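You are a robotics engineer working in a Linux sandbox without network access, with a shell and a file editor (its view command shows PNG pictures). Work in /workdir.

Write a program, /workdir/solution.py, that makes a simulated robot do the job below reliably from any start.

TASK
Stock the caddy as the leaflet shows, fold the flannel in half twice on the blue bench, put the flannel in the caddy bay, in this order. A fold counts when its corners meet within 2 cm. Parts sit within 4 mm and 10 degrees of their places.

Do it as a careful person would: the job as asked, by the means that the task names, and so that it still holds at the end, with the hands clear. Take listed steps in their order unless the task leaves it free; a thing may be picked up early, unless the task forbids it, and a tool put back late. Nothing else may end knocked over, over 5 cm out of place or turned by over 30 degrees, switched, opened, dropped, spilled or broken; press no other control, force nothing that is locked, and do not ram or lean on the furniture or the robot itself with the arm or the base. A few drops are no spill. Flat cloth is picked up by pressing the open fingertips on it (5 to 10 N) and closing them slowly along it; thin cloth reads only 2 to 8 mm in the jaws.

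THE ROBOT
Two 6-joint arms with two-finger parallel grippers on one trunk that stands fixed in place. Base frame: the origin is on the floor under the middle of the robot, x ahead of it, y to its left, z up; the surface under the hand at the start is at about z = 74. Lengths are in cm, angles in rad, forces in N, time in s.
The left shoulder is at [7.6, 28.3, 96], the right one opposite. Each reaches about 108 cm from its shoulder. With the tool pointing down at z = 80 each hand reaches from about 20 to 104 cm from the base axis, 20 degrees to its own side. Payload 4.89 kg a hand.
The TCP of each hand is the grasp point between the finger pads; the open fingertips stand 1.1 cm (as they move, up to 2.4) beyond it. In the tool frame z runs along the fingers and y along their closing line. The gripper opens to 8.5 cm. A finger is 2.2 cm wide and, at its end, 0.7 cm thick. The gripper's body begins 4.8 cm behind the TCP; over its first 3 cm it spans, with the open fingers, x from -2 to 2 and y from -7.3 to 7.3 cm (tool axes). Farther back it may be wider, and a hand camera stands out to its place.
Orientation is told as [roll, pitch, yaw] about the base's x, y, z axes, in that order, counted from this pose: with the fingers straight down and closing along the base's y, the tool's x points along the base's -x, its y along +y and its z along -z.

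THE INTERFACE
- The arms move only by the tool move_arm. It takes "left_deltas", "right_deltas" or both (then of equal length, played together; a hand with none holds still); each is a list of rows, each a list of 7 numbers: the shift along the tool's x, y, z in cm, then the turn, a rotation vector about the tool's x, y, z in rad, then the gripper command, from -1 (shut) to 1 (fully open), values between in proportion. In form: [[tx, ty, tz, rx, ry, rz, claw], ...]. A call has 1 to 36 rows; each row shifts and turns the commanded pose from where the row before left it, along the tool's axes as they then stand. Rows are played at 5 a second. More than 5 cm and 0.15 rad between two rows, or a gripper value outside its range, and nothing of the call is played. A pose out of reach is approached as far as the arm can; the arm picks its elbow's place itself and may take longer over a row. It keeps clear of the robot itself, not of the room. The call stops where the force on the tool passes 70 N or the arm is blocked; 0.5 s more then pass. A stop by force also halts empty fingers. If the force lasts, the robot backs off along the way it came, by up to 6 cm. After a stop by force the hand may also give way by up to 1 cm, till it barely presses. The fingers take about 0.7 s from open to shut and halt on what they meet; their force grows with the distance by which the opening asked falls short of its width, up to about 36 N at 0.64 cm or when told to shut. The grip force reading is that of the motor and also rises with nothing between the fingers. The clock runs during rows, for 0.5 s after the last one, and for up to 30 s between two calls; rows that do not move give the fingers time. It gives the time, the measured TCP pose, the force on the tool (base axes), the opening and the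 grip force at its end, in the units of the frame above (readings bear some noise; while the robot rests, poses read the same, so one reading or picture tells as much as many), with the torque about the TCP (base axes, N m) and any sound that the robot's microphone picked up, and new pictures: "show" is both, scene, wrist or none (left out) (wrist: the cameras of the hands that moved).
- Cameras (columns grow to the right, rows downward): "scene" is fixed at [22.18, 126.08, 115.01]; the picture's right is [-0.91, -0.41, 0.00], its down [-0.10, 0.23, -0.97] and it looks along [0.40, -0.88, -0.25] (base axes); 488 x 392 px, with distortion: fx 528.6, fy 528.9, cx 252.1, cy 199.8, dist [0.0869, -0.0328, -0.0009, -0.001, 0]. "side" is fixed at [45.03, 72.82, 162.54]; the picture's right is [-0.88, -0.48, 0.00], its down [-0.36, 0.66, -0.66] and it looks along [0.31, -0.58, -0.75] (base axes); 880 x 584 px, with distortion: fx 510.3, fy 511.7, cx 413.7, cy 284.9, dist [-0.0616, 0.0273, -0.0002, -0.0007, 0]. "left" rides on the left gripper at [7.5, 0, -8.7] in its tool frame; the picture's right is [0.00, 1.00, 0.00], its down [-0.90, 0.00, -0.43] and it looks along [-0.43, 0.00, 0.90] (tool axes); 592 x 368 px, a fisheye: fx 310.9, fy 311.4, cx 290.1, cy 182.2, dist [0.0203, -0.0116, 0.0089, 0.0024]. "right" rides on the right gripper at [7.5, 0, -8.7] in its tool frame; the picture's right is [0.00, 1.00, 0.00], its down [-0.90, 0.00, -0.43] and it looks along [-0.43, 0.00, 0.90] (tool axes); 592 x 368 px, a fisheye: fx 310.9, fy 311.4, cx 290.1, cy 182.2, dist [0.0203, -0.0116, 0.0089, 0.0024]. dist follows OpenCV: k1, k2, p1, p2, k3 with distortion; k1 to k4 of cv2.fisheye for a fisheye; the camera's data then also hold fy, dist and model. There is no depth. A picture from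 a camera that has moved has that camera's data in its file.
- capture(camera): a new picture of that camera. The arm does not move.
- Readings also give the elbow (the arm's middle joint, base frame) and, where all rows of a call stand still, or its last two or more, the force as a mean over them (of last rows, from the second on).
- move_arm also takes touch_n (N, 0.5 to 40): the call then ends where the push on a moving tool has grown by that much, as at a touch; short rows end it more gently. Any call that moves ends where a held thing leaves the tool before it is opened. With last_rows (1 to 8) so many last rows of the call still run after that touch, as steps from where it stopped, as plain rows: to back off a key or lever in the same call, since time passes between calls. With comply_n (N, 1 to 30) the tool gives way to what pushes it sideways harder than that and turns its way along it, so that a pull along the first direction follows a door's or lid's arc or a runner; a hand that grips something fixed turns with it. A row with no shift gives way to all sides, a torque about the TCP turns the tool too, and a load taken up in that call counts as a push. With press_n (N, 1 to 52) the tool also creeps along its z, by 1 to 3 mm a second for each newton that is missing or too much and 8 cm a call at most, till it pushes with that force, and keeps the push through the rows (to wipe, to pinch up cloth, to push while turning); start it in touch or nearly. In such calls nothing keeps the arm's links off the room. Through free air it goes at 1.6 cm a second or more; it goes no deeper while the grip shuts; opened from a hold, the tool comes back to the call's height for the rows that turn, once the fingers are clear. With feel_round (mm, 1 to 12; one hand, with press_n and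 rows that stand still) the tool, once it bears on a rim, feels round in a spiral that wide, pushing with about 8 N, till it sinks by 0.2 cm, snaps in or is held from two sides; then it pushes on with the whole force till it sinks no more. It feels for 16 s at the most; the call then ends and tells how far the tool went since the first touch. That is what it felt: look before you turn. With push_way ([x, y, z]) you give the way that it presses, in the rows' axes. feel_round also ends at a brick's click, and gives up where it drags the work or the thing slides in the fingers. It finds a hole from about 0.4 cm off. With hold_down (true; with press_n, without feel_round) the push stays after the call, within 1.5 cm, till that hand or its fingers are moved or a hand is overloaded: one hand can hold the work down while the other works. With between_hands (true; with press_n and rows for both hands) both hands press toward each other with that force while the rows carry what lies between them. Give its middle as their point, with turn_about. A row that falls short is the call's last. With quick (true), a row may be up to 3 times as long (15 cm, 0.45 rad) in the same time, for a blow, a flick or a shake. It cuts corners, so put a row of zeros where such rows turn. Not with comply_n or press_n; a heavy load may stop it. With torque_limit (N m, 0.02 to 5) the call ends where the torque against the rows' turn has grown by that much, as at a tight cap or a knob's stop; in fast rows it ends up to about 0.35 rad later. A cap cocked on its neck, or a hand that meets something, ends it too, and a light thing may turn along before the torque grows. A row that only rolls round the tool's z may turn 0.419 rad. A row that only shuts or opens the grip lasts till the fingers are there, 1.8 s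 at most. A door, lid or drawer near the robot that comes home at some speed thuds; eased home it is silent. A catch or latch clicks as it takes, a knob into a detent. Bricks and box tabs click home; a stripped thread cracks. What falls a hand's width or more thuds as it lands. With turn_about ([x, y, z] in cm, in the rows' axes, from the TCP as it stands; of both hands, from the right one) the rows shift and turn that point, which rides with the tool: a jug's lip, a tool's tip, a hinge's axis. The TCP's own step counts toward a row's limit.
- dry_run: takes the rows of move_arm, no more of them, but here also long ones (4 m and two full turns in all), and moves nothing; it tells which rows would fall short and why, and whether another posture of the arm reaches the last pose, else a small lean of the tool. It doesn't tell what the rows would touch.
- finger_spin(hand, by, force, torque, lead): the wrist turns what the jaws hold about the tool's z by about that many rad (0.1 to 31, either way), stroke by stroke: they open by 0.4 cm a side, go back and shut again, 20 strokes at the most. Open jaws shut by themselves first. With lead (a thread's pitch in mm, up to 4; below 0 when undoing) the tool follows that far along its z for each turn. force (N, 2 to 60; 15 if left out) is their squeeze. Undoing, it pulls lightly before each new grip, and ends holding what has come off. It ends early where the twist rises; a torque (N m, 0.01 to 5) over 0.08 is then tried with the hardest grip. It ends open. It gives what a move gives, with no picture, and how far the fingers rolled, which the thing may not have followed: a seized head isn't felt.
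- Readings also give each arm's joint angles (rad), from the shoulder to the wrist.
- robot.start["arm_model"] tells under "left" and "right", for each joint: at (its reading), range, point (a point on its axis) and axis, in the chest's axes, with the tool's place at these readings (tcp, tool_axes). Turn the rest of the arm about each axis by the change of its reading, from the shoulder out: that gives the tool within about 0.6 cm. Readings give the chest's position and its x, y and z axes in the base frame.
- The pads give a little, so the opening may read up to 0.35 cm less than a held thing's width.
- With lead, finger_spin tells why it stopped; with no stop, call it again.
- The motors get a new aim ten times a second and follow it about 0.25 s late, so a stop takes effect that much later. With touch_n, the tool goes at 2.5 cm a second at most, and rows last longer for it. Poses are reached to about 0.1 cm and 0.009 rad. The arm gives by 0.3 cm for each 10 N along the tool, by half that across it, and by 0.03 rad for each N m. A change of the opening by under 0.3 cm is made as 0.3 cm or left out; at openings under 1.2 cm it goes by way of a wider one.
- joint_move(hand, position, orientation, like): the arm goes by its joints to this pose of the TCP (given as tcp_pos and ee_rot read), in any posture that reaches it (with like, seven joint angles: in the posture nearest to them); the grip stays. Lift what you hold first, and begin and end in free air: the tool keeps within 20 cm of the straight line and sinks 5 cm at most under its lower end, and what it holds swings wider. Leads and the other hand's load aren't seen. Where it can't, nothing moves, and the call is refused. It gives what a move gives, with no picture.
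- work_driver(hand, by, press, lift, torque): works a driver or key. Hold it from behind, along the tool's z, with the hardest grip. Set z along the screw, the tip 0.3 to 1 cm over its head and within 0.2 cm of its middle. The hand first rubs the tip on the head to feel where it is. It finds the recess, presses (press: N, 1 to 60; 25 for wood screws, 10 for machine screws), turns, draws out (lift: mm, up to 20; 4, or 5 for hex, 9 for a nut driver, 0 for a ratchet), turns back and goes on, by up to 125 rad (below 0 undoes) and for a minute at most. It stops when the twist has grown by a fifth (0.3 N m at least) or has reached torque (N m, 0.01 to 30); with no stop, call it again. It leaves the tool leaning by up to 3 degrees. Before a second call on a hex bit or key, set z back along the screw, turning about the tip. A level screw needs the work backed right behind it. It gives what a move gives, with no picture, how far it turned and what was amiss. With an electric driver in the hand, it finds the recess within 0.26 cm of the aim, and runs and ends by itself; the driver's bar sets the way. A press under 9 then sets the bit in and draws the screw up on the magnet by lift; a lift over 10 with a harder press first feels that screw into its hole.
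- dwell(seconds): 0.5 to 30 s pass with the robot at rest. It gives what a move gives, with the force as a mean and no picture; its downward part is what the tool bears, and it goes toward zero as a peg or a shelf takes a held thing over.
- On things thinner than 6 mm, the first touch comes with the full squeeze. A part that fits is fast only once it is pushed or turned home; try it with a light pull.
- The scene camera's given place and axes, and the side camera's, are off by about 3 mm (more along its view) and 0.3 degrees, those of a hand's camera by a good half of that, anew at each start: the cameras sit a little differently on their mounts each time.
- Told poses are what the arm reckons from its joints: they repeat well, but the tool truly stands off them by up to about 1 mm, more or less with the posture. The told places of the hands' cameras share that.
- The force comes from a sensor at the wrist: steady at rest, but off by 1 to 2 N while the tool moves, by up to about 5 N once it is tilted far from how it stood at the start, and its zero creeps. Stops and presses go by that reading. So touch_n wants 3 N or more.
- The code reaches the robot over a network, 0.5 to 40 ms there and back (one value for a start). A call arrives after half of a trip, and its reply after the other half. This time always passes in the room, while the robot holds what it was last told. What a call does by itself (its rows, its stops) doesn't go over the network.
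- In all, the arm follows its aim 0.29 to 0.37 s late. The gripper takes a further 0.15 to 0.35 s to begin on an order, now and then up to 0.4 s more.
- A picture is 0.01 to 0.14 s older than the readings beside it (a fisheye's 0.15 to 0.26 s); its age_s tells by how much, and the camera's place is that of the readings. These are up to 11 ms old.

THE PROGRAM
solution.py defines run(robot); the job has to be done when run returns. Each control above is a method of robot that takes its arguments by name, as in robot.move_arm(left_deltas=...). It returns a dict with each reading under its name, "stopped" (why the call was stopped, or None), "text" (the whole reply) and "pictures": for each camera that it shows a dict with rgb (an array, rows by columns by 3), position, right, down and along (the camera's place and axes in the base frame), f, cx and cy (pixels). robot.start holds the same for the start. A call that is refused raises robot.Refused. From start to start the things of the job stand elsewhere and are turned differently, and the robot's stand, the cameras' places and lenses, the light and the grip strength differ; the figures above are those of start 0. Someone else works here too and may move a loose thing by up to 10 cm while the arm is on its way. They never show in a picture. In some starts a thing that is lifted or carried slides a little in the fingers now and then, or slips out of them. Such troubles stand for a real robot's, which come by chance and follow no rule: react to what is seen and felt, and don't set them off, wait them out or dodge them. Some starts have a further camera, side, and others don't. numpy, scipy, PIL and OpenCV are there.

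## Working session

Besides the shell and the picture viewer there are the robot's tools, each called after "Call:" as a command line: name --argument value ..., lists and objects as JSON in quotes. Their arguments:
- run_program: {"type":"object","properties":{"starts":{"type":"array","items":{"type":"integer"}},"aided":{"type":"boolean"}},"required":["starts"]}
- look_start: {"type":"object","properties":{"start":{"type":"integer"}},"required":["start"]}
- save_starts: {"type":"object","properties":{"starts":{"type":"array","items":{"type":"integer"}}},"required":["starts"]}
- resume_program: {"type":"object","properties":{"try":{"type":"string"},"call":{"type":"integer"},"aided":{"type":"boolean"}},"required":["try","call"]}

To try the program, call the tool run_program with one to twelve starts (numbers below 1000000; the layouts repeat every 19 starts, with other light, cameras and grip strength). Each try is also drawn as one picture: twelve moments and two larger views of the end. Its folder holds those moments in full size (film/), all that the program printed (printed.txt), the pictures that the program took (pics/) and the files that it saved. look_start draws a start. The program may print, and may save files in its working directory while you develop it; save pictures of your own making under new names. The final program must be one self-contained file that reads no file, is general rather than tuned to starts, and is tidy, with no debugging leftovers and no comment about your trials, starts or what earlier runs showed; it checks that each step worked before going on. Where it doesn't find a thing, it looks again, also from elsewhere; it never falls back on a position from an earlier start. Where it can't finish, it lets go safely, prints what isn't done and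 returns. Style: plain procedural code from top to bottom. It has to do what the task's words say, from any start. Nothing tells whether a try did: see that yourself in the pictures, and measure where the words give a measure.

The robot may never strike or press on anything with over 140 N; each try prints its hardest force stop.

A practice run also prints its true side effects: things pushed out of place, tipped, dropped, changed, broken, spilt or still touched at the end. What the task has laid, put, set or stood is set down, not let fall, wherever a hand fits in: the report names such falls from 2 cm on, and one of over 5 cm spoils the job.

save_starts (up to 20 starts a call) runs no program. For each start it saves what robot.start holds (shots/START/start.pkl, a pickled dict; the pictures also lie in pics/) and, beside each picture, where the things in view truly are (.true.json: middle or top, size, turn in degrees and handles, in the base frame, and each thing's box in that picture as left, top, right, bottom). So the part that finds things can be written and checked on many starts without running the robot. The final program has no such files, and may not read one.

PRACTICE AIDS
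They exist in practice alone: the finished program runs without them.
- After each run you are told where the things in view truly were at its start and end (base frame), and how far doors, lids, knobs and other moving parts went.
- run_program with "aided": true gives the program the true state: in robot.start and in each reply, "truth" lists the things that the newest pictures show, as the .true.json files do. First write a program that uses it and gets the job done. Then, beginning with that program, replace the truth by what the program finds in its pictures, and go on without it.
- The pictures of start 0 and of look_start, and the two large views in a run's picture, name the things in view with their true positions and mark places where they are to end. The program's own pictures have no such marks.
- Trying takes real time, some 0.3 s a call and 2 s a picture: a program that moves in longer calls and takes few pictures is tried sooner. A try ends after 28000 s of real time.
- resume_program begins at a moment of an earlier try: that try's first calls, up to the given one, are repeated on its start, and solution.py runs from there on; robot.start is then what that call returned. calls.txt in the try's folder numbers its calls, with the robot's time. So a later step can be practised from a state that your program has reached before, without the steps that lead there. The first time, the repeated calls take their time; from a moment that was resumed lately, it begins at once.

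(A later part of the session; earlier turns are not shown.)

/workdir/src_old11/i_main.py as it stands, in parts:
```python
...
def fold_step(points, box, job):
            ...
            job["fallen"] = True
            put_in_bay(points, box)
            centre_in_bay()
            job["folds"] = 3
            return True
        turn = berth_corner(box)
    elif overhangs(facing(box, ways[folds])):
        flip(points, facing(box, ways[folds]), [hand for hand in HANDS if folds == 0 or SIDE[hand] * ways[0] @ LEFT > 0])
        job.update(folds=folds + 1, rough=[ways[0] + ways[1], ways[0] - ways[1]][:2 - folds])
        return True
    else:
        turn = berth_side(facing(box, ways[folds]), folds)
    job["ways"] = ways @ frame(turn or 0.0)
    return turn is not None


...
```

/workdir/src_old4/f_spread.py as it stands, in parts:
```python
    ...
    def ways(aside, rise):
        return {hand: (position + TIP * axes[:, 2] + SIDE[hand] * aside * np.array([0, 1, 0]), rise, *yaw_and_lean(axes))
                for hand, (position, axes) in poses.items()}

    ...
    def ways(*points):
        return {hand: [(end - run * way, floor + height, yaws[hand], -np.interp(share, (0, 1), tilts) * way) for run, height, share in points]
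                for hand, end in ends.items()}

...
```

```bash
cd /workdir; cat /tmp/h_pinned.py; echo ------; cat src/i_main.py
```

```text
# ---------------------------------------------------------------- the flannel as a rectangle

# A box is (x, y, angle, length along that angle, width). Its corners go by two signs: far or near, left or right.
CORNERS = np.array([[-1, 1], [-1, -1], [1, 1], [1, -1]])
# The corners of the four layers, from the bottom up, by their signs along the ways of the two folds.
LAYERS = np.array([[1, 1], [-1, 1], [-1, -1], [1, -1]])
# How blunt a corner is when it is worth sweeping, and, layer by layer, when it is tucked under too far to fold with.
ROUGH, TUCKED = 0.75, np.array([1.0, 1.25, 1.25, 1.25])
OVERHANG = 2.8
BEND_OVERHANG, GRIP_OVERHANG = 2.1, 3.8
SIZES = ([(SHORT_SIDE, LONG_SIDE)], [(SHORT_SIDE / 2, LONG_SIDE), (LONG_SIDE / 2, SHORT_SIDE)], [(SHORT_SIDE / 2, LONG_SIDE / 2)])


def turned(box):
    """The same rectangle as seen from each of its sides, the one that faces the robot first."""
    boxes = [np.r_[box[:2], wrap(box[2] + quarter * math.pi / 2), np.roll(box[3:], quarter)] for quarter in range(4)]
    return sorted(boxes, key=lambda box: abs(box[2]))


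def facing(box, way):
    """The same rectangle with its length along this way."""
    return max(turned(box), key=lambda box: heading(box[2]) @ way)


def corner_of(box, signs):
    return box[:2] + (box[3:] / 2 * signs) @ frame(box[2])


def real_corner(points, box, signs):
    """Where this corner of the box is by the outline round it, and by how much the outline falls short of that place."""
    depths = box[3:] / 2 - (points - box[:2]) @ frame(box[2]).T * signs
    beside = (depths < 2.0) & (np.abs(depths[:, ::-1] - 5.5) < 2.5)
    apex = np.array([np.median(depth[near]) if near.any() else 0.0 for depth, near in zip(depths.T, beside.T)])
    short = (depths - apex).sum(1) / math.sqrt(2)
    if short.min() < 0.1:
        apex = depths[short < short.min() + 0.08].mean(0) - 0.1
    return corner_of(box, signs) - (apex * signs) @ frame(box[2]), short.min()


def neat_box(points, folds, slack):
    """The rectangle that the outline makes, if it is that of the sheet after so many neat folds; else None.

    A side that overhangs the bench droops, so it is reckoned from the far side and the length seen before.
    """
    middle, sizes, degrees = cv2.minAreaRect(points.astype(np.float32))
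    fit = least_squares(lambda box: (np.abs((points - box[:2]) @ frame(box[2]).T) - box[3:] / 2).max(1),
                        [*middle, math.radians(degrees), *sizes], loss="cauchy", f_scale=0.3)
    box = turned(fit.x)[0]
    droops = all(overhang(corner_of(box, signs)) > -0.5 for signs in CORNERS[:2])
    ragged = np.percentile(np.abs(fit.fun), 90)
    log("BOX", folds, box, "ragged %.2f" % ragged, np.array([real_corner(points, box, signs)[1] for signs in CORNERS]), droops)  #DEV
    for length, width in (size for pair in SIZES[folds] for size in (pair, pair[::-1])):
        excess = box[3:] - (length, width)
        if ragged < 1.5 and excess.max() < slack and excess[0] > -1.8 - 2.5 * droops and excess[1] > -1.8:
            if droops and length > 20.0:
                length = np.clip(state.get("length", length), length, length + 0.8 * folds)
                return np.r_[box[:2] + (box[3] - length) / 2 * heading(box[2]), box[2], length, box[4]]
            return box
    return None


def corner_toward(points, box, way):
    """The corner of the box that lies this way from its middle, as (place, way inward, how blunt)."""
    signs = np.sign(frame(box[2]) @ way)
    xy, blunt = real_corner(points, box, signs)
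    return xy, -unit(signs) @ frame(box[2]), blunt


def plan_folds(points, box):
    """The ways of the two folds, the first from the near side, and by how much the worst corner is too blunt.

    A corner that is tucked under comes to light only when a fold turns it over, and it lies flat best between other layers.
    """
    options = []
    for ways in (frame(box[2]), frame(box[2]) * [[1], [-1]]):
        blunts = np.array([corner_toward(points, box, signs @ ways)[2] for signs in LAYERS])
        excess = (blunts - TUCKED).max()
        options.append((np.maximum(blunts - 0.35, 0.0) ** 2 @ (5.0, 1.0, 1.3, 3.0) + 5.0 * (excess > 0), ways, excess))
        log("PLAN", round(options[-1][0], 2), blunts, ways.ravel())  #DEV
    return min(options, key=lambda option: option[0])[1:]


def outline_shift(points, views, part):
    """How far the outline has moved by these pictures, as told by a part of its points."""
    seen, real = flannel_outline(views)
    normals, shift = inward_ways(points)[part], np.zeros(2)
    facing = normals @ inward_ways(seen)[real].T > 0.9
    for slack in (3.0, 1.5, 0.8):
        gaps = np.linalg.norm(points[part, None] + shift - seen[real], axis=-1) + 99 * ~facing
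        found = gaps.min(1, initial=99) < slack
        if found.mean() < 0.25:
            raise Trouble("the flannel is not where it was")
        moves = (seen[real][gaps.argmin(1)] - points[part])[found]
        shift = least_squares(lambda shift: np.r_[((moves - shift) * normals[found]).sum(1), shift], shift, loss="soft_l1", f_scale=0.15).x
    log("shift", shift, found.mean().round(2))  #DEV
    return shift


# ---------------------------------------------------------------- smoothing the flannel's corners

def sweep_corner(xy, inward, blunt):
    """Sweeps the shut fingertips just over the cloth and out over this corner, so that a tip which is turned up lies out again."""
    hand = "left" if xy[1] > 0 else "right"
    run = (2.0 * max(blunt, 1.3) + 3.0) * inward
    start = xy + run - 0.8 * inward
    farther = max(start, start - run, key=lambda place: np.linalg.norm(place - shoulder(hand)[:2]))
    position, axes = tip_poses({hand: (farther, 0.0, wrap(bearing(inward) + math.pi / 2, math.pi), 0.0)}, slack=0)[hand]
    position = position + at_height(start - farther, 0.0)
    park(OTHER[hand])
    come_over({hand: (position, axes)}, 0.0, 3.0)
    move(hand, position - 0.6 * UP, axes, step=0.4, touch_n=3.0)
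    log("IRON", hand, xy, round(blunt, 1), round(place_of(hand)[2] - position[2], 2))  #DEV
    position[2] = place_of(hand)[2] + 0.3
    travel({hand: [(position, axes), (position - at_height(run, 0.0),)]}, step=0.6)
    ft("ironing", True)  #DEV
    withdraw(hand)
    ft("ironed", True)  #DEV


def pinned(pin, angle, width, tilt):
    """The pose and opening that have one fingertip at `pin` and the other back along `angle`, lower by this tilt."""
    axes = tool_axes(angle + math.pi / 2, tilt * heading(angle))
    return pin - width / 2 * axes[:, 1] * np.sign(axes[:2, 1] @ heading(angle)) - tip_length(width) * axes[:, 2], axes, width


def bend_tips(box):
    """Bends back the tips that stand up at the folded flannel's overhanging corner.

    One fingertip pins the flannel down, while the other strokes out over the corner and down past the bench's edge.
    """
    angle = box[2] - math.pi / 4
    stages = [(width, -0.05) for width in (3.1, 3.1, *np.linspace(3.1, OPEN, 22))] + [(OPEN, tilt) for tilt in np.linspace(-0.05, 0.22, 12)]
    park("left")
    for aside in (-0.8, 0.8):
        pin = at_height(edge_spot(corner_of(box, CORNERS[0]) + aside * across(heading(angle)), angle) + 7.7 * heading(angle), BENCH_Z)
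        position, axes, width = pinned(pin, angle, *stages[0])
        come_over({"right": (position, axes)}, width, 3.0)
        move("right", position, axes, step=0.4, touch_n=3.0)
        ft("pinned", True)  #DEV
        play({"right": [pinned(pin + place_of("right") - position, angle, *stage) for stage in stages]}, press_n=7.0)
        ft("bending", True)  #DEV
        travel({"right": [(place_of("right") + at_height(-1.5 * heading(angle), rise),) for rise in (1.5, 7.0)]}, step=1.2)
        ft("bent", True)  #DEV


# ---------------------------------------------------------------- sliding the flannel to the bench's edge

def room_of(box, places):
    """How clear of things this rectangle is at each (x, y, angle), and how far inside the bench's edges."""
    shape = strip(AHEAD, (-box[3] / 2, box[3] / 2), (box[4] / 2,) * 2) @ [1, 1j]
    points = (places[..., :2] @ [1, 1j])[..., None] + np.exp(1j * places[..., 2:]) * shape
    points = np.stack([points.real, points.imag], -1)
    return map_value(state["room"], points, 9.0).min(-1), map_value(state["inside"], points, -9.0).min(-1)


def berth(box, slant, beyond):
    """The (x, y, angle), clear of things, at which the rectangle stands at a slant to the bench's near edge and so far beyond it.

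    With no overhang it stands far enough in to turn without a corner catching on that edge.
    """
    point, angle = state["front"]
    depth = box[3:] / 2 @ np.abs(heading(slant)) - beyond if beyond else np.linalg.norm(box[3:]) / 2 + 2.0
    places = np.array([[*point + np.array([depth, aside]) @ frame(angle), angle + slant] for aside in np.arange(-20.0, 20.0, 0.5)])
    detour = 0.05 * np.abs(places[:, 1] - box[1]) + 0.1 * np.maximum(np.abs(places[:, 1]) - 3.0, 0.0)
    return places[np.argmax(np.minimum(room_of(box, places)[0], 4.0) - detour)]


def plan_slide(box, goal, presses, yaw):
    """The cheapest way to slide the rectangle, turn it and slide it on to its goal, with the hands at these places of it.

    The hands end at this yaw. Gives the cost and the hands' poses on the way; None for these if it would run into something.
    """
    turn = np.array([0.0, 0.0, wrap(goal[2] - box[2])])
    vias = [box[:2], *goal[:2] + box_points(np.arange(0.0, 17.0, 1.0), np.arange(-10.0, 15.0, 2.0), (0,))[:, :2]]
    routes = np.array([[box[:3], [*via, box[2]], [*via, box[2]] + turn, [*goal[:2], box[2]] + turn] for via in vias])
    room, inside = room_of(box, np.linspace(routes[:, :-1], routes[:, 1:], 7, axis=2).reshape(len(vias), -1, 3))
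    costs = (0.06 * np.linalg.norm(np.diff(routes[..., :2], axis=1), axis=2).sum(1) - np.minimum(room, 2.0).mean(1)
             - np.minimum(room.min(1), 2.0) - np.minimum(inside.min(1) + GRIP_OVERHANG, 0.0)
             - 2.0 * abs(turn[2]) * np.minimum(inside[:, 7:14].min(1) - 1.5, 0.0))
    clear = room.min(1) > np.minimum(room[:, 0], 0.7) - 0.5
    options = [(math.inf, None)]
    for index in np.argsort(costs + 99 * ~clear)[:min(12, clear.sum())]:
        legs = [np.linspace(start, end, 1 + math.ceil(np.linalg.norm((end - start) * [1, 1, 20]) / 4))[1:]
                for start, end in zip(routes[index], routes[index][1:])]
        try:
            stages = [tip_poses({hand: (place[:2] + offset @ frame(place[2]), 0.0, place[2] - box[2] - turn[2] + yaw, 0.0)
                                 for hand, offset in presses.items()}, slack=0) for place in np.vstack([box[:3], *legs])]
        except Trouble:
            continue
        lean = max(np.linalg.norm(yaw_and_lean(pose[1])[1]) for stage in stages for pose in stage.values())
        options.append((costs[index] + 3.0 * lean + 0.3 * abs(yaw - turn[2]), stages))
    return min(options, key=lambda option: option[0])


def slide(options, width):
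    """Presses the fingertips on the flannel and slides it by the best of these (box, goal, presses, yaw). Gives its turn, or None."""
    (cost, stages), box, goal = min(((plan_slide(*option), *option[:2]) for option in options), key=lambda plan: plan[0][0])
    log("slide", round(cost, 2), box, goal)  #DEV
    if stages is None:
        return None
    hands = list(stages[0])
    if len(hands) == 1:
        park(OTHER[hands[0]])
    come_over(stages[0], width, 3.0)
    for hand, (position, axes) in stages[0].items():
        move(hand, position - (0.5 + TIP - tip_length(width)) * UP, axes, step=0.4, touch_n=3.0)
    ft("pressed", True)  #DEV
    sunk = {hand: (place_of(hand) - stages[0][hand][0])[2] * UP for hand in hands}
    travel({hand: [(None,)] + [(stage[hand][0] + sunk[hand], stage[hand][1]) for stage in stages[1:]] for hand in hands}, step=1.5, press_n=5.0)
    ft("slid", True)  #DEV
    withdraw(*hands)
    state["flannel"] = goal[:2]
    return wrap(goal[2] - box[2])


def berth_side(box, folds):
    """Turns the sheet or the halved sheet square to the bench's near edge; once it is so, slides it until its near side overhangs."""
    turn = wrap(state["front"][1] - box[2])
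    goal = berth(box, 0.0, OVERHANG * (abs(turn) < 0.35))
    if overhang(box[:2]) < -box[3] / 2:
        state["length"] = box[3]
    if folds == 1:
        return slide([(box, goal, {hand: sign * SIDE[hand] * (box[3] / 2 - 6.5) * AHEAD for hand in HANDS}, yaw)
                      for sign in (1, -1) for yaw in (math.pi / 4, -math.pi / 4)], 0.0)
    if abs(turn) < 0.35:
        lead = np.sign((goal - box[:3])[:2] @ heading(box[2])) * (box[3] / 2 - 7.0)
        return slide([(box, goal, {hand: np.array([lead, SIDE[hand] * (box[4] / 2 - 6.5)]) for hand in HANDS}, 0.0)], 0.0)
    return slide([(box, goal, {hand: 10.5 * SIDE[hand] * across(heading(-box[2] - turn / 2)) for hand in HANDS}, turn / 2)], 0.0)


def berth_corner(box, beyond):
    """Turns the folded flannel's near left corner to the bench's near edge; once it is so, slides it until that corner is so far beyond it."""
    turn = wrap(state["front"][1] + math.pi / 4 - box[2])
    goal = berth(box, math.pi / 4, beyond * (abs(turn) < 0.5))
    return slide([(box, goal, {"right": (box[3:] / 2 - 7.0) * [-1, 1]}, yaw) for yaw in (math.pi / 2, -math.pi / 2)], OPEN)


# ---------------------------------------------------------------- folding the flannel

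PITCH = 0.75


def slanted(hand, xy, height, angle, pitch, splay):
    """The pose whose fingertips are there and close in the upright plane along `angle`: pitched that way, and swung inward by `splay`."""
    way = heading(angle)
    axes = tool_axes(0.0, pitch * way) @ DOWN @ tool_axes(angle - SIDE[hand] * math.pi / 2, -SIDE[hand] * splay * across(way))
    return at_height(xy, BENCH_Z + height) - TIP * axes[:, 2], axes


def steer(stages, angle, splay, **options):
    """Takes the fingertips through stages of ({hand: xy}, height, pitch, opening). Tells whether nothing stopped them."""
    return travel({hand: [(*slanted(hand, spots[hand], height, angle, pitch, splay), width) for spots, height, pitch, width in stages]
                   for hand in stages[0][0]}, **options)


def moved(spots, shift):
    return {hand: xy + shift for hand, xy in spots.items()}


def edge_spot(xy, angle):
    """Where the line from xy along this angle is just short of the bench's near edge."""
    return xy + (overhang(xy) - 0.3) / math.cos(angle - state["front"][1]) * heading(angle)


def scooping(spots, angle, back, height, width):
    """The stage that has the lower fingertips so far back from these spots and so high."""
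    shift = width / 2 * heading(PITCH) + (TIP - tip_length(width)) * heading(PITCH - math.pi / 2)
    return moved(spots, (shift[0] - back) * heading(angle)), height + shift[1], PITCH, width


def take_by_faces(spots, angle, splay):
    """Brings one finger of each hand up under the overhanging flannel and shuts the other on it from above."""
    first, *rest = scooping(spots, angle, 5.0, 10.0, OPEN)
    aside = 6.0 * (len(spots) - 1) * LEFT
< truncated 62 characters >y in first.items()}, *rest)], angle, splay, step=4.5)
            and steer([scooping(spots, angle, 4.5, -3.8, OPEN)], angle, splay, step=3.0, rest=1)):
        raise Trouble("an arm was stopped on its way to the flannel")
    steps = [(0.0, -3.8, OPEN)] * 2 + [(0.1, -2.4, OPEN), (0.4, -0.8, OPEN)] + [(0.4, -0.6, width) for width in np.arange(7.8, 2.5, -0.5)]
    steps += [(0.3, -0.2, 2.2), (0.2, 0.1, 1.6), (0.1, 0.4, 1.2), (0.0, 0.7, 0.0)]
    steer([scooping(spots, angle, *step) for step in steps], angle, splay, step=1.2, rest=5)
    [look(h) for h in spots]; rel("gripped", spots)  #DEV
    if not all(holds(hand) for hand in spots):
        back_off(spots, angle, splay)
        raise Trouble("the fingers did not catch the flannel")


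def back_off(spots, angle, splay):
    """Lets go of the flannel where it was taken by its faces."""
    steer([(spots, 0.9, PITCH, None)], angle, splay, step=1.5)
    steer([scooping(spots, angle, 0.7, -1.0, 3.5)] * 4 + [scooping(spots, angle, 6.0, -1.0, 3.5), scooping(spots, angle, 6.0, 10.0, 3.5)],
          angle, splay, step=1.5)


def smooth_down(spots, height, angle, pitch, splay, stroke, width):
    """Opens the fingers to this width, and with one of them strokes the end that they held over, in an arc that ends at this shift."""
    way, level = unit(stroke), math.copysign(0.12, stroke @ heading(angle))
    level = max(pitch, level, key=lambda pitch: pitch / level)
    steer([(spots, height, pitch, 1.2)] * 3 + [(moved(spots, (width / 2 - 0.6) * way), height + 0.9, pitch, width)] * 3, angle, splay, step=1.0)
    rel("opened", spots)  #DEV
    steer([(moved(spots, width / 2 * way + share * stroke), height + rise, level, None) for share, rise in ((0.35, 0.9), (0.7, 0.4), (1.0, -0.2))],
          angle, splay, step=0.6)
    rel("stroked", spots)  #DEV
    withdraw(*spots)


def flip_stages(starts, ends, pitch, *sweeps):
    """Stages on the arc from the starts over to the ends, by the angle swept."""
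    radius = max(np.linalg.norm(ends[hand] - starts[hand]) for hand in HANDS) / 2
    return [({hand: ends[hand] + (1 + math.cos(sweep)) / 2 * (starts[hand] - ends[hand]) for hand in HANDS},
             np.interp(sweep, (0, 2), (0.9, 1.5)) + 0.6 * radius * math.sin(sweep), np.interp(sweep, (0.3, 2.8), (PITCH, pitch)), None)
            for sweep in sweeps]


def plan_flip(points, box, free):
    """Where the fingertips take the box's near side, where they lay it so that its corners meet the far ones, and how deep they bite.

    The hands in `free` are on sides that end in the sheet's own corners; they keep off these, and the fold goes by them.
    """
    axes = frame(box[2])
    corners = {(end, hand): axes @ (real_corner(points, box, np.array([end, SIDE[hand]]))[0] - box[:2]) for end in (-1, 1) for hand in HANDS}
    aside = np.mean([corners[1, hand][1] - corners[-1, hand][1] for hand in free])
    loop = 1.2 if len(free) == 2 else 1.4
    spots, ends, bites = {}, {}, []
    for hand in HANDS:
        near = np.array([-box[3] / 2, corners[-1, hand][1] - SIDE[hand] * (3.6 if hand in free else 2.2)])
        spots[hand] = edge_spot(box[:2] + near @ axes, box[2])
        bites.append((spots[hand] - box[:2]) @ axes[0] - near[0])
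        far = corners[1, hand if hand in free else free[0]][0]
        ends[hand] = box[:2] + np.array([far - bites[-1] - loop, near[1] + aside]) @ axes
    log("bites", np.array(bites), "spots", *spots.values(), "ends", *ends.values(), "aside %.2f" % aside)  #DEV
    return spots, ends, max(bites)


def flip(points, box, free):
    """Takes the overhanging side by its faces and lays it over onto the far side.

    Where the far side is hard to reach, the hands first draw the flannel nearer.
    """
    spots, ends, bite = plan_flip(points, box, free)
    angle, inward = box[2], heading(box[2])
    splay = 0.25 if box[4] < 20.0 else 0.05
    options = [(pitch + 2.0 * max(pitch - 0.1, 0.0) + 0.07 * draw, draw, pitch)
               for draw in range(0, int(box[3] / 2 - 5)) for pitch in np.arange(-0.3, 0.6, 0.1)
               if min(spare_reach(hand, *slanted(hand, ends[hand] + (bite + 1.0 - draw) * inward, 1.5, angle, pitch, splay)) for hand in HANDS) > 1.0]
    if not options:
        raise Trouble("the flannel's far side is out of reach")
    _, draw, pitch = min(options)
    log("flip draw", draw, "pitch", round(pitch, 2))  #DEV
    take_by_faces(spots, angle, splay)
    starts, ends, points = moved(spots, -draw * inward), moved(ends, -draw * inward), points - draw * inward
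    state["flannel"] = box[:2] + (box[3] / 4 - draw) * inward
    try:
        if not steer(flip_stages(starts, ends, pitch, 0.0, 0.4, 0.8, 1.2, 1.6, 1.9), angle, splay, step=1.5, rest=2) or not all(map(holds, HANDS)):
            raise Trouble("the flannel slipped out of the fingers")
        rel("top", HANDS)  #DEV
        depth = points @ inward
        shift = outline_shift(points, [look(hand) for hand in HANDS], depth > depth.max() - 5.0)
        if np.linalg.norm(shift) > 3.5:
            raise Trouble("the flannel is not where it was")
        ends = moved(ends, shift - np.clip(shift, -0.3, 0.3))
        if not steer(flip_stages(starts, ends, pitch, 2.2, 2.5, 2.8, math.pi), angle, splay, step=1.2, rest=2) or not all(map(holds, HANDS)):
            raise Trouble("the flannel slipped out of the fingers")
    except Trouble:
        swept = math.acos(np.clip(1 - 2 * (tip_of("left")[:2] - starts["left"]) @ inward / ((ends["left"] - starts["left"]) @ inward), -1, 1))
        steer(flip_stages(starts, ends, pitch, *np.linspace(swept, 0.0, 6)), angle, splay, step=1.5)
        back_off(starts, angle, splay)
        raise
    [look(h) for h in HANDS]; rel("down", HANDS)  #DEV
    smooth_down(ends, 1.5, angle, pitch, splay, (bite + 0.2) * inward, 3.4)


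# ---------------------------------------------------------------- putting the flannel away

BAY_SIZE = np.array([21.0, 21.4])
BAY_FLOOR = 0.5


def check_caddy():
    """Looks whether the caddy still stands where it did, and follows it if not."""
    caddy = spot_caddy([view_from_above("right", state["caddy"][:2] + 10.0 * AHEAD, 26.0, 0.0)])
    log("CADDY", caddy, state["caddy"])  #DEV
    if caddy is not None and 2.0 < np.linalg.norm((caddy - state["caddy"])[:2]) < 12.0 and abs(wrap(caddy[2] - state["caddy"][2])) < 0.5:
        state["caddy"] = caddy


def put_in_bay(points, box):
    """Takes all layers by their overhanging open corner, hangs the folded flannel and lays it square in the middle of the bay."""
    park("left")
    check_caddy()
    angle = box[2] - math.pi / 4
    tip = points[points @ heading(angle) < (points @ heading(angle)).min() + 0.3].mean(0)
    spots = {"right": edge_spot(tip, angle)}
    bite, reach = np.linalg.norm(spots["right"] - tip), np.linalg.norm(spots["right"] - box[:2])
    free = reach + np.linalg.norm(box[3:]) / 2
    take_by_faces(spots, angle, 0.0)
    new_angle = state["caddy"][2] + wrap(-state["caddy"][2], math.pi / 2) - math.pi / 4
    way, hold = heading(new_angle), {"right": (0.0, math.pi / 2)}
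    end = from_caddy(state["caddy"], BAY_MIDDLE)[:2] - (reach - 0.9) * way
    log("bay", end, "bite %.1f free %.1f" % (bite, free))  #DEV
    swing(hold, [(spots["right"] + run * free * heading(angle), height * free, angle, tilt)
                 for run, height, tilt in ((0.1, 0.3, PITCH), (0.4, 0.8, 0.5), (0.7, 1.3, 0.3))], step=1.8)
    rel("raised", spots)  #DEV
    swing(hold, [(end + free * way, free + 6.0, new_angle, 0.3)], rest=4)
    rel("hung", spots)  #DEV
    swing(hold, [(end + run * free * way, BAY_FLOOR + 1.5 + height * free, new_angle, tilt)
                 for run, height, tilt in ((1.0, 0.92, 0.3), (0.55, 0.6, 0.4), (0.2, 0.25, 0.45), (0.0, 0.0, 0.45))], step=1.2)
    look("right"); rel("laid", spots)  #DEV
    smooth_down({"right": end}, BAY_FLOOR + 1.5, new_angle, 0.45, 0.0, -(bite - 0.5) * way, 2.0)


def flannel_on_caddy():
    """Looks down into the caddy. Gives the flannel's points in and over it, from the bay's middle and in the caddy's axes."""
    middle = from_caddy(state["caddy"], BAY_MIDDLE)[:2]
    view = view_from_above("right", middle + 3.0 * AHEAD, 22.0, 0.0)
    orange = to_map(view, coloured(view, "flannel") & (view["red"] > 0.63) & (view["blue"] < -0.8), BENCH_Z + 1.2) > 0.5
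    cloth = largest(cv2.morphologyEx(orange.astype(np.uint8), cv2.MORPH_OPEN, disc(6)) > 0)
    return (MAP_XY[cloth & caddy_map(2.0)] - middle) @ frame(state["caddy"][2]).T


def press_in_bay(spot, width):
    """The pose that has the right hand's fingertips on the bay's floor at this place; the hand comes to 4 cm above it."""
    poses = tip_poses({"right": (from_caddy(state["caddy"], BAY_MIDDLE + spot)[:2], BAY_FLOOR, 0.0, 0.0)}, slack=0)
    come_over(poses, width, 4.0)
    return poses


def centre_in_bay():
    """Checks that the folded flannel lies in the bay, and slides it to the middle where it is near a wall."""
    for _ in range(4):
        cloth = flannel_on_caddy()
        log("INBAY", len(cloth) * CELL ** 2, cloth.min(0, initial=99), cloth.max(0, initial=-99)); ft("inbay")  #DEV
        if not 0.75 < len(cloth) * CELL ** 2 / (SHORT_SIDE * LONG_SIDE / 4) < 1.3:
            break
        offset = (cloth.min(0) + cloth.max(0)) / 2
        if (np.abs(cloth) < BAY_SIZE / 2).all() and np.linalg.norm(offset) < 2.0:
            return
        (position, axes), = press_in_bay(offset, 6.0).values()
        move("right", position - UP, axes, step=0.4, touch_n=3.0)
        travel({"right": [(None,), (place_of("right") - at_height(offset @ frame(state["caddy"][2]), 0.0),)]}, step=0.6, press_n=5.0)
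        withdraw("right")
    raise Trouble("the flannel does not lie folded in the bay")


def fetch_back():
    """If the flannel has come down in the bay, pinches it up and lays it on the bench again."""
    cloth = flannel_on_caddy()
    within = cloth[(np.abs(cloth) < BAY_SIZE / 2 - [3.0, 5.5]).all(1)]
    log("FETCH", len(cloth), len(within))  #DEV
    if len(within) * CELL ** 2 > 10.0:
        if pinch(press_in_bay(within[np.linalg.norm(within - cloth.mean(0), axis=1).argmin()], 5.0), 5.0, 7.0):
            raise Trouble("the fingers did not catch the flannel")
        carry({"right": [(tip_of("right")[:2], 28.0, 0.0, 0.0)]})
        state["inward", "right"] = math.pi / 2
        draw_out("right")
        release("right")
------


# ---------------------------------------------------------------- the job

def overhangs(box):
    return all(OVERHANG - 0.9 < overhang(corner_of(box, signs)) < OVERHANG + 0.8 for signs in CORNERS[:2])


def fold_step(points, box, job):
    """Does the next step with a flannel that lies flat or neatly folded. Tells whether there was one."""
    if job["rough"] is None:
        corners = [(way, *corner_toward(points, box, way)) for way in CORNERS @ frame(box[2])]
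        if any(blunt > 3.0 for *_, blunt in corners):
            return False
        job["rough"] = [way for way, xy, _, blunt in corners if blunt > ROUGH and overhang(xy) < 0.0]
    if job["rough"]:
        for way in job["rough"]:
            sweep_corner(*corner_toward(points, box, way))
        job["rough"] = []
        return True
    if job["ways"] is None:
        job["ways"], excess = plan_folds(points, box)
        if excess > 0.2 * job["attempt"]:
            return False
    ways, folds = np.array([heading(facing(box, way)[2]) for way in job["ways"]]), job["folds"]
    if folds == 2:
        box = facing(box, ways.sum(0) @ frame(-0.75 * math.pi))
        beyond = GRIP_OVERHANG if job["bent"] else BEND_OVERHANG
        if abs(box[2] - state["front"][1] - math.pi / 4) > 0.3 or abs(overhang(corner_of(box, CORNERS[0])) / beyond - 1) > 0.21:
            turn = berth_corner(box, beyond)
        elif job["bent"]:
            job["fallen"] = True
            put_in_bay(points, box)
            centre_in_bay()
            job["folds"] = 3
            return True
        else:
            bend_tips(box)
            job["bent"] = True
            return True
    elif overhangs(facing(box, ways[folds])):
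        flip(points, facing(box, ways[folds]), [hand for hand in HANDS if folds == 0 or SIDE[hand] * ways[0] @ LEFT > 0])
        job.update(folds=folds + 1, bent=False, rough=[] if folds else [ways[0] + ways[1], ways[0] - ways[1]])
        return True
    else:
        turn = berth_side(facing(box, ways[folds]), folds)
    job["ways"] = ways @ frame(turn or 0.0)
    return turn is not None


def fold_and_stow():
    """Looks at the flannel, does the next step that its state calls for, and so on until it lies folded in the bay."""
    job = {"folds": 0, "ways": None, "rough": None, "bent": False, "fallen": False, "widest": 0.0, "stale": 0, "attempt": 0}
    job.update(state.get("job", {}))  #DEV
    mishaps = 0
    for _ in range(60):
        if _ >= state.get("rounds", 60): break  #DEV
        try:
            if job["fallen"]:
                fetch_back()
            job["fallen"] = True
            points, real = overview()
            job["fallen"] = False
            state["job"] = job; keep("round")  #DEV
            share = cv2.contourArea(points.astype(np.float32)) / (SHORT_SIDE * LONG_SIDE)
            log("ROUND", _, "folds", job["folds"], "share", round(share, 2), "stale", job["stale"])  #DEV
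            box = neat_box(points, job["folds"], 1.3)
            if box is None or not fold_step(points, box, job):
                stale = 0 if share > job["widest"] + 0.06 else job["stale"] + 1
                afresh = job["folds"] > 0 or share < 0.35 or stale > 1
                job.update(widest=0.0 if afresh else max(job["widest"], share), stale=0 if afresh else stale,
                           attempt=job["attempt"] + (job["ways"] is not None), folds=0, ways=None, rough=None)
                spread(points, real, afresh)
            if job["folds"] == 3:
                return
        except Trouble as trouble:
            log("TROUBLE", trouble); ft("trouble", True)  #DEV
            lower_flannel()
            mishaps += 1
            if mishaps > 20:
                raise
    raise Trouble("the flannel is not folded")


def attempt(what, *steps):
    """Does these steps and tells whether they worked. Where one fails, lets go safely and prints what is not done."""
    try:
        for step in steps:
            step()
    except Exception as trouble:
        print(f"Not done: {what} ({trouble}).")
        import traceback; log("GAVEUP", trouble, traceback.format_exc())  #DEV
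        let_go_safely()
        return False
    return True


def run(robot):
    begin(robot)
    if attempt("stocking the caddy, folding the flannel and putting it in the bay", stock_caddy):
        home = state["block"]
        attempt("folding the flannel and putting it in the bay", clear_block, find_flannel, find_front, fold_and_stow)
        attempt("putting the daubers' block back", lambda: shift_block(home["middle"][:2], home["yaw"]))
    park(*HANDS)
    ft("END", True)  #DEV
```

```bash
cd /workdir; cp /tmp/h_pinned.py src/h_fold.py; python3 - <<'E'
s=open('src/i_main.py').read()
s=s.replace("rough=[] if folds else [ways[0] + ways[1], ways[0] - ways[1]])","rough=[ways[0] + ways[1], ways[0] - ways[1]][:2 - folds])")
open('src/i_main.py','w').write(s)
E
diff src/i_main.py src_old11/i_main.py; cat dev/m4.py; cat b.sh; cat build.py
```

```text
22,23c22,24
<         job["ways"], excess = plan_folds(points, box)
<         if excess > 0.2 * job["attempt"]:
---
>         job["ways"], blunt = plan_folds(points, box)
>         if blunt > TUCKED + 0.3 * job["attempt"]:
>             job["stale"] = 9
28,31c29
<         beyond = GRIP_OVERHANG if job["bent"] else BEND_OVERHANG
<         if abs(box[2] - state["front"][1] - math.pi / 4) > 0.3 or abs(overhang(corner_of(box, CORNERS[0])) / beyond - 1) > 0.21:
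<             turn = berth_corner(box, beyond)
<         elif job["bent"]:
---
>         if abs(box[2] - state["front"][1] - math.pi / 4) < 0.3 and abs(overhang(corner_of(box, CORNERS[0])) - CORNER_OVERHANG) < 0.8:
37,40c35
<         else:
<             bend_tips(box)
<             job["bent"] = True
<             return True
---
>         turn = berth_corner(box)
43c38
<         job.update(folds=folds + 1, bent=False, rough=[ways[0] + ways[1], ways[0] - ways[1]][:2 - folds])
---
>         job.update(folds=folds + 1, rough=[ways[0] + ways[1], ways[0] - ways[1]][:2 - folds])
53c48
<     job = {"folds": 0, "ways": None, "rough": None, "bent": False, "fallen": False, "widest": 0.0, "stale": 0, "attempt": 0}
---
>     job = {"folds": 0, "ways": None, "rough": None, "fallen": False, "widest": 0.0, "stale": 0, "attempt": 0}
56,57c51
<     for _ in range(60):
<         if _ >= state.get("rounds", 60): break  #DEV
---
>     for _ in range(state.get("rounds", 60)):
69c63
<                 stale = 0 if share > job["widest"] + 0.06 else job["stale"] + 1
---
>                 stale = 0 if share > job["widest"] + 0.06 and job["stale"] < 9 else job["stale"] + 1
85,97d78
< def attempt(what, *steps):
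<     """Does these steps and tells whether they worked. Where one fails, lets go safely and prints what is not done."""
<     try:
<         for step in steps:
<             step()
<     except Exception as trouble:
<         print(f"Not done: {what} ({trouble}).")
<         import traceback; log("GAVEUP", trouble, traceback.format_exc())  #DEV
<         let_go_safely()
<         return False
<     return True
< 
< 
100c81,84
<     if attempt("stocking the caddy, folding the flannel and putting it in the bay", stock_caddy):
---
>     undone = ["stock the caddy", "fold the flannel and put it in the bay"]
>     try:
>         stock_caddy()
>         undone.pop(0)
102,103c86,95
<         attempt("folding the flannel and putting it in the bay", clear_block, find_flannel, find_front, fold_and_stow)
<         attempt("putting the daubers' block back", lambda: shift_block(home["middle"][:2], home["yaw"]))
---
>         undone.append("put the daubers' block back")
>         clear_block()
>         find_flannel()
>         find_front()
>         fold_and_stow()
>         undone.pop(0)
>         shift_block(home["middle"][:2], home["yaw"])
>     except (Trouble, robot.Refused) as trouble:
>         print(f"Stopped: {trouble}. Not done: {'; '.join(undone)}.")
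>         log("GAVEUP", trouble)  #DEV
import traceback
real_run = run
def run(robot):
    state["rounds"] = 28
    try:
        real_run(robot)
    except Exception:
        log("CRASH", traceback.format_exc())
#!/bin/bash
cd /workdir; cat "$@" > dev/_x.py; python3 build.py dev/_x.py
import sys,glob
def build(extra=None,final=False):
    t=''.join(open(f).read() for f in sorted(glob.glob('/workdir/src/*.py')))
    if extra: t+='\n\n'+open(extra).read()
    if final: t=''.join(l for l in t.splitlines(True) if '#DEV' not in l)
    return t
if __name__=='__main__':
    a=sys.argv[1] if len(sys.argv)>1 else None
    t=build(None if a in(None,'final') else a,a=='final'); compile(t,'solution.py','exec'); open('/workdir/solution.py','w').write(t)
```

```bash
cd /workdir; cat src/a_core.py
```

```text
"""Stock the shoe-shine caddy, spread and fold the flannel, and lay it in the caddy's bay.

Lengths are in cm, angles in rad, all in the base frame. Everything is found with the hand cameras.
"""
import itertools
import math
import time, pickle  #DEV

import cv2
import numpy as np
from scipy import ndimage
from scipy.optimize import least_squares
from scipy.spatial.transform import Rotation

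BENCH_Z = 74.0
AHEAD = np.array([1.0, 0.0])
LEFT = np.array([0.0, 1.0])
UP = np.array([0.0, 0.0, 1.0])
DOWN = np.diag([-1.0, 1.0, -1.0])
HANDS = ("left", "right")
OTHER = {"left": "right", "right": "left"}
SIDE = {"left": 1.0, "right": -1.0}
CAMERA_AT = np.array([7.5, 0.0, -8.7])
OPEN = 8.5

state = {}
np.set_printoptions(precision=2, suppress=True, linewidth=200)  #DEV
def log(*a):  #DEV
    if 'logf' in state: print(f"[{state['reply']['time']:.0f}|{state['calls']}|{time.time()-state['t0']:.0f}]", *a, file=state['logf'], flush=True)  #DEV
def ft(tag, snap=False):  #DEV
    if snap:  #DEV
        r = state["robot"].capture(camera="scene"); state["calls"] += 1  #DEV
        if r.get("truth"): state["T"].update({t["name"]: t for t in r["truth"]})  #DEV
    f = state["T"].get("flannel")  #DEV
    if f and "own_corners" in f: c = np.array(f["own_corners"]); log("FT", tag, c.tolist(), "open", f["lies_open"], "top", f["top_z"], "sides", np.linalg.norm(c - np.roll(c, 1, 0), axis=1).round(1), np.linalg.norm(c[:2] - c[2:], axis=1).round(1)); return c  #DEV


def rel(tag, hands):  #DEV
    c = ft(tag, True)  #DEV
    if c is not None: [log("REL", tag, h, tip_of(h), opening(h)) for h in hands]  #DEV
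def keep(tag):  #DEV
    pickle.dump({k: v for k, v in state.items() if k not in ("robot", "logf", "reply", "pose", "t0")}, open(f"s{state['calls']:04d}.pkl", "wb")); log("KEEP", tag, state["calls"])  #DEV
def restore(robot, path):  #DEV
    begin(robot); state.update(pickle.load(open("/workdir/runs/" + path, "rb"))); note(robot.start); state["calls"] -= 1  #DEV
class Trouble(Exception):
    """A step did not work out."""


# ---------------------------------------------------------------- geometry

def unit(v):
    return np.asarray(v, float) / (np.linalg.norm(v) + 1e-12)


def heading(angle):
    return np.array([math.cos(angle), math.sin(angle)])


def bearing(v):
    return math.atan2(v[1], v[0])


def across(v):
    return np.array([-v[1], v[0]])


def frame(angle):
    """Rows for the way of this angle and the way to its left."""
    return np.array([heading(angle), across(heading(angle))])


def wrap(angle, period=2 * math.pi):
    return (angle + period / 2) % period - period / 2


def at_height(xy, z):
    return np.array([xy[0], xy[1], z], float)


def spin(rotvec):
    return cv2.Rodrigues(np.asarray(rotvec, float))[0]


def angle_between(a, b):
    return Rotation.from_matrix(a.T @ b).magnitude()


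def tool_axes(yaw=0.0, lean=(0.0, 0.0)):
    """Fingers down, turned by yaw, then their tips swung toward `lean` by its length."""
    return spin([lean[1], -lean[0], 0.0]) @ spin(yaw * UP) @ DOWN


def yaw_and_lean(axes):
    lean = unit(axes[:2, 2]) * math.acos(np.clip(-axes[2, 2], -1, 1))
    return bearing((spin([-lean[1], lean[0], 0.0]) @ axes @ DOWN)[:, 0]), lean


def tip_length(width):
    """How far the fingertips stand beyond the TCP at this opening."""
    return math.sqrt(5.73 ** 2 - (width / 2 - 0.54) ** 2) - 3.27


def shoulder(hand):
    return np.array([6.0, 42.0 * SIDE[hand], 96.0])


def arm_plane(hand, position, axes):
    """The wrist's place as seen from the shoulder, and the bearing of the upright plane in which the arm swings."""
    wrist = position - 24.2 * axes[:, 2] - shoulder(hand)
    return wrist, bearing(wrist) + SIDE[hand] * math.asin(13.4 / max(np.hypot(*wrist[:2]), 30.0))


def spare_reach(hand, position, axes):
    """Length left in the arm at this pose; negative where the pose cannot be taken."""
    wrist, plane = arm_plane(hand, position, axes)
    normal = at_height(across(heading(plane)), 0)
    link = np.cross(axes[:, 2], normal)
    if np.hypot(*wrist[:2]) < 30 or np.linalg.norm(link) < 0.35 or abs(yaw_and_lean(axes)[0] - plane) > 2.8:
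        return -1.0
    return 81.7 - np.linalg.norm(wrist - (wrist @ normal) * normal - 10.0 * unit(link))


def arm_balls(hand, position, axes):
    """Rows of (x, y, z, radius) that cover the end of the forearm, the wrist, the gripper and, in the last six, the fingers."""
    wrist, plane = arm_plane(hand, position, axes)
    normal = at_height(across(heading(plane)), 0)
    link = unit(np.cross(axes[:, 2], normal))
    knee = wrist - 10.0 * link
    forearm = knee + SIDE[hand] * 13.4 * normal
    rods = [(wrist, knee - 4.0 * link, 4.5), (knee, forearm, 5.0), (forearm, 0.7 * forearm + 5.0 * UP, 4.5)]
    rods = [(start + shoulder(hand), end + shoulder(hand), radius) for start, end, radius in rods]
    rods += [(position + axes @ start, position + axes @ end, radius) for start, end, radius in (
        ((0, -5.0, -4.5), (0, 5.0, -4.5), 2.3), ((0, 0, -8), (0, 0, -28), 4.2), ((4, 0, -12), CAMERA_AT, 2.5),
        ((-4.5, 0, -10.5), (-4.5, 0, -13), 2.2), ((0, -2.5, 0), (0, 2.5, 0), 2.0))]
    return np.vstack([np.c_[np.linspace(start, end, 6), np.full(6, radius)] for start, end, radius in rods])


def gap_between(first, second):
    """The least distance between two sets of balls."""
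    return (np.linalg.norm(first[:, None, :3] - second[:, :3], axis=-1) - first[:, None, 3] - second[:, 3]).min()


def outward(hand, xy):
    return unit(np.asarray(xy)[:2] - shoulder(hand)[:2])


# ---------------------------------------------------------------- moving the arms

def note(reply):
    state["reply"] = reply
    state["calls"] += 1  #DEV
    if reply.get("truth"): state["T"].update({t["name"]: t for t in reply["truth"]})  #DEV
    for hand in HANDS:
        axes = Rotation.from_euler("xyz", reply[hand + "_ee_rot"]).as_matrix() @ DOWN
        state["pose"][hand] = (np.array(reply[hand + "_tcp_pos"], float), axes)
    return reply


def begin(robot):
    state.update(robot=robot, pose={}, lost=dict.fromkeys(HANDS, False), mount={hand: np.zeros(6) for hand in HANDS})
    state.update(calls=-1, T={}, t0=time.time(), logf=open("log.txt", "w"), shots=0)  #DEV
    note(robot.start)
    state["asked"] = {hand: min(opening(hand), OPEN) for hand in HANDS}


def place_of(hand):
    return state["pose"][hand][0]


def axes_of(hand):
    return state["pose"][hand][1]


def yaw_of(hand):
    return yaw_and_lean(axes_of(hand))[0]


def opening(hand):
    return state["reply"][hand + "_width"]


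def play(tracks, **options):
    """Plays lists of (position, axes, opening), one entry a row. Tells whether nothing stopped them."""
    count = max(len(track) for track in tracks.values())
    tracks = {hand: track + track[-1:] * (count - len(track)) for hand, track in tracks.items()}
    before = dict(state["pose"])
    for first in range(0, count, 36):
        deltas = {}
        for hand, track in tracks.items():
            rows = []
            for position, axes, width in track[first:first + 36]:
                last_position, last_axes = before[hand]
                turn = Rotation.from_matrix(last_axes.T @ axes).as_rotvec()
                row = [*last_axes.T @ (position - last_position), *turn, np.clip(2 * width / OPEN - 1, -1, 1)]
                rows.append([float(value) for value in row])
                before[hand] = (position, axes)
                state["asked"][hand] = width
                state["lost"][hand] &= bool(width == 0)
            deltas[hand + "_deltas"] = rows
        reply = note(state["robot"].move_arm(**deltas, show="none", **options))
        for h in tracks: log("   mv", h, place_of(h), "err", place_of(h) - before[h][0], f"{angle_between(axes_of(h), before[h][1]):.3f}", "ypl", np.r_[yaw_and_lean(axes_of(h))], "F", reply[h + "_contact_force"], "M", np.round(100 * axes_of(h).T @ reply[h + "_moment"], 1), "w", opening(h), reply[h + "_grip_force"], (reply["stopped"] or "")[:110], options or "", [v for k, v in reply.items() if "sound" in k or "heard" in k] or "")  #DEV
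        for hand in tracks:
            state["lost"][hand] |= f"({hand} hand): the held thing left" in (reply["stopped"] or "")
        if not reply["stopped"] and max(np.linalg.norm(place_of(hand) - before[hand][0]) for hand in tracks) > 1.5: log("TEXT", reply["text"][520:1000].replace("\n", " "))  #DEV
        if reply["stopped"] or max(np.linalg.norm(place_of(hand) - before[hand][0]) for hand in tracks) > 2.0:
            return False
    return True


def travel(ways, step=4.0, rest=0, **options):
    """Takes the hands together through lists of (position, axes, opening); None keeps a value."""
    now = {hand: (*state["pose"][hand], state["asked"][hand]) for hand in ways}
    tracks = {hand: [] for hand in ways}
    for index in range(max(len(way) for way in ways.values())):
        goals, count = {}, 1
        for hand, way in ways.items():
            wish = (*way[min(index, len(way) - 1)], None, None, None)
            goals[hand] = [old if new is None else new for old, new in zip(now[hand], wish)]
            turn = np.r_[yaw_and_lean(goals[hand][1])] - np.r_[yaw_and_lean(now[hand][1])]
            count = max(count, math.ceil(np.linalg.norm(goals[hand][0] - now[hand][0]) / step),
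                        math.ceil((abs(turn[0]) + np.linalg.norm(turn[1:])) / 0.14))
        for hand in ways:
            start, end = (np.r_[(pose[0], *yaw_and_lean(pose[1]))] for pose in (now[hand], goals[hand]))
            for mix in np.linspace(start, end, count + 1)[1:]:
                tracks[hand].append((mix[:3], tool_axes(mix[3], mix[4:]), goals[hand][2]))
        now = goals
    return play({hand: track + track[-1:] * rest for hand, track in tracks.items()}, **options)


def move(hand, position=None, axes=None, width=None, **options):
    return travel({hand: [(position, axes, width)]}, **options)


def settle(hand, position, axes):
    """Trims away what is left of the pose error."""
    for _ in range(4):
        tip_error = place_of(hand) - position + 5 * (axes_of(hand) - axes)[:, 2]
        if np.linalg.norm(tip_error) < 0.04 and angle_between(axes_of(hand), axes) < 0.006:
            break
        move(hand, position, axes, rest=1)


def route(hand, position, axes, height, width=None):
    """Way points that go up to `height`, across and down again."""
    start = place_of(hand)
    way = [(at_height(start, height),)] if start[2] < height - 0.5 else []
    way.append((at_height(position, max(height, position[2])), axes, width))
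    return way + ([(position,)] if position[2] < height else [])


def park(*hands):
    rests = {hand: np.array([46.0, 50.0 * SIDE[hand], 104.0]) for hand in hands}
    ways = {hand: route(hand, rest, tool_axes(), BENCH_Z + 14) for hand, rest in rests.items() if np.linalg.norm(place_of(hand) - rest) > 1}
    if ways:
        travel(ways, step=4.8)


# ---------------------------------------------------------------- pictures

def mounted(view, mount):
    """The camera's place and axes, corrected for how it sits on the hand."""
    position, axes = view["told"]
    return {**view, "position": position + axes @ mount[:3], "axes": axes @ spin(mount[3:])}


def project(view, points):
    local = (np.asarray(points, float) - view["position"]) @ view["axes"]
    radius = np.hypot(local[..., 0], local[..., 1]) + 1e-9
    angle = np.arctan2(radius, local[..., 2])
    bent = angle * np.polyval([*view["dist"][::-1], 1.0], angle ** 2)
    return view["centre"] + view["focal"] * local[..., :2] * (bent / radius)[..., None]


def rays(view, pixels):
    flat = (np.asarray(pixels, float) - view["centre"]) / view["focal"]
    bent = np.linalg.norm(flat, axis=-1) + 1e-9
    angle = bent
    for _ in range(5):
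        angle = bent / np.polyval([*view["dist"][::-1], 1.0], angle ** 2)
    local = np.concatenate([flat * (np.sin(angle) / bent)[..., None], np.cos(angle)[..., None]], -1)
    return local @ view["axes"].T


def on_level(view, pixels, z):
    ray = rays(view, pixels)
    return view["position"] + ray * ((z - view["position"][2]) / np.minimum(ray[..., 2], -1e-3))[..., None]


def sample(image, pixels, outside=0.0):
    return ndimage.map_coordinates(np.asarray(image, np.float32), [pixels[..., 1], pixels[..., 0]], order=1, cval=outside)


def box_points(xs, ys, zs):
    return np.array([[x, y, z] for x in xs for y in ys for z in zs], float)


def hull_mask(view, clouds, margin=0):
    mask = np.zeros(view["rgb"].shape[:2], np.uint8)
    for cloud in clouds:
        cv2.fillConvexPoly(mask, cv2.convexHull(np.round(project(view, cloud)).astype(np.int32)), 1)
    return cv2.dilate(mask, disc(margin)) > 0


def disc(radius):
    return cv2.getStructuringElement(cv2.MORPH_ELLIPSE, (2 * int(radius) + 1,) * 2)


def finger_clouds(position, axes, width):
    """Convex point sets that cover the fingers and their links."""
    half, tip, clouds = width / 2, tip_length(width), []
    for side in (-1, 1):
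        end = box_points((-1.1, 1.1), (side * half, side * (half + 0.75)), (tip,))
        root = box_points((-1.1, 1.1), (side * half, side * (half + 1.3)), (tip - 3.8,))
        knuckle = box_points((-1.9, 1.9), (side * (half + 0.1), side * (half + 3.3)), (tip - 3.9,))
        base = box_points((-2.0, 2.0), (side * 0.5, side * 7.0), (-4.8, -7.0))
        clouds += [np.vstack([end, root]), np.vstack([knuckle, base])]
    return [position + cloud @ axes.T for cloud in clouds]


def make_view(picture, hand, pose, width):
    """A picture with its camera, and with its colours taken relative to the bench's blue."""
    axes = np.array([picture["right"], picture["down"], picture["along"]], float).T
    view = mounted({"rgb": np.asarray(picture["rgb"]), "told": (np.array(picture["position"], float), axes),
                    "centre": np.array([picture["cx"], picture["cy"]]), "dist": list(picture["dist"]),
                    "focal": np.array([picture["f"], picture["fy"]]), "pose": pose}, state["mount"][hand])
    colour = cv2.GaussianBlur(view["rgb"].astype(np.float32), (0, 0), 0.8) + 1
    blue = (colour[..., 2] > 1.3 * colour[..., 0]) & (colour[..., 2] > 1.1 * colour[..., 1]) & (colour[..., 2] > 40)
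    if blue.mean() > 0.04 or ("blue", hand) not in state:
        state["blue", hand] = np.median(colour[blue], 0) if blue.any() else np.array([70.0, 87.0, 107.0])
    colour /= state["blue", hand]
    logs = np.log(colour)
    view.update(colour=colour, red=logs[..., 0] - logs[..., 1], blue=logs[..., 2] - logs[..., 1], light=logs[..., 1])
    view["seen"] = ~hull_mask(view, finger_clouds(*pose, width), 7)
    view["bench"] = (np.abs(view["red"] - view["blue"]) < 0.2) & (np.abs(view["blue"]) < 0.14) & view["seen"]
    return view


def look(hand):
    reply = state["robot"].capture(camera=hand)
    picture = reply["pictures"][hand]
    state["calls"] += 1; state["shots"] += 1  #DEV
    if reply.get("truth"): state["T"].update({t["name"]: t for t in reply["truth"]})  #DEV
    pickle.dump((picture, hand, state["pose"][hand], opening(hand), state["mount"][hand], reply.get("truth")), open(f"v{state['calls']:04d}.pkl", "wb"))  #DEV
    log("   look", hand)  #DEV
    return make_view(picture, hand, state["pose"][hand], opening(hand))


def camera_pose(camera, yaw=0.0, lean=(0.0, 0.0)):
    axes = tool_axes(yaw, lean)
    return np.asarray(camera, float) - axes @ CAMERA_AT, axes


# ---------------------------------------------------------------- maps of the bench

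CELL = 0.25
MAP_ORIGIN = np.array([40.0, -80.0])
MAP_XY = MAP_ORIGIN + CELL * np.stack(np.mgrid[:380, :640], -1)


def to_map(view, image, z=BENCH_Z):
    points = np.concatenate([MAP_XY, np.full(MAP_XY.shape[:2] + (1,), z)], -1)
    return sample(image, project(view, points))


def map_value(grid, xy, outside=0.0):
    return sample(grid, ((np.asarray(xy)[..., :2] - MAP_ORIGIN) / CELL)[..., ::-1], outside)


def largest(mask):
    labels, count = ndimage.label(mask)
    return labels == 1 + np.argmax(np.bincount(labels.ravel())[1:]) if count else np.zeros_like(mask, bool)


def filled_hull(mask):
    hull = np.zeros(mask.shape, np.uint8)
    if mask.any():
        cv2.fillConvexPoly(hull, cv2.convexHull(np.argwhere(mask)[:, ::-1].astype(np.int32)), 1)
    return hull > 0


def bare_bench(views):
    """Map of where some picture shows the bare blue top."""
    bare = np.any([to_map(view, view["bench"]) > 0.5 for view in views], 0).astype(np.uint8)
    return cv2.morphologyEx(cv2.morphologyEx(bare, cv2.MORPH_CLOSE, disc(1)), cv2.MORPH_OPEN, disc(2)) > 0


def depth_inside(mask):
    return ndimage.distance_transform_edt(mask) * CELL


def note_things(free):
    """Keeps maps of how far each place is from what takes up the bench's top, and from its edge."""
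    taken = cv2.morphologyEx((state["top"] & ~free).astype(np.uint8), cv2.MORPH_OPEN, disc(5)) > 0
    taken |= caddy_map(0.0) | block_map()
    state["room"] = depth_inside(~taken) - depth_inside(taken)
    state["inside"] = depth_inside(state["top"]) - depth_inside(~state["top"])


def overlap(balls, height):
    """How deep these balls reach into the bench, or into things of this height on it."""
    low = balls[:, 2] - balls[:, 3] - BENCH_Z
    things = np.minimum(balls[:, 3] - map_value(state["room"], balls, 9.0), height - low)
    bench = np.minimum(balls[:, 3] + map_value(state["inside"], balls, -9.0), -low)
    return max(things.max(), bench.max(), 0.0)
```

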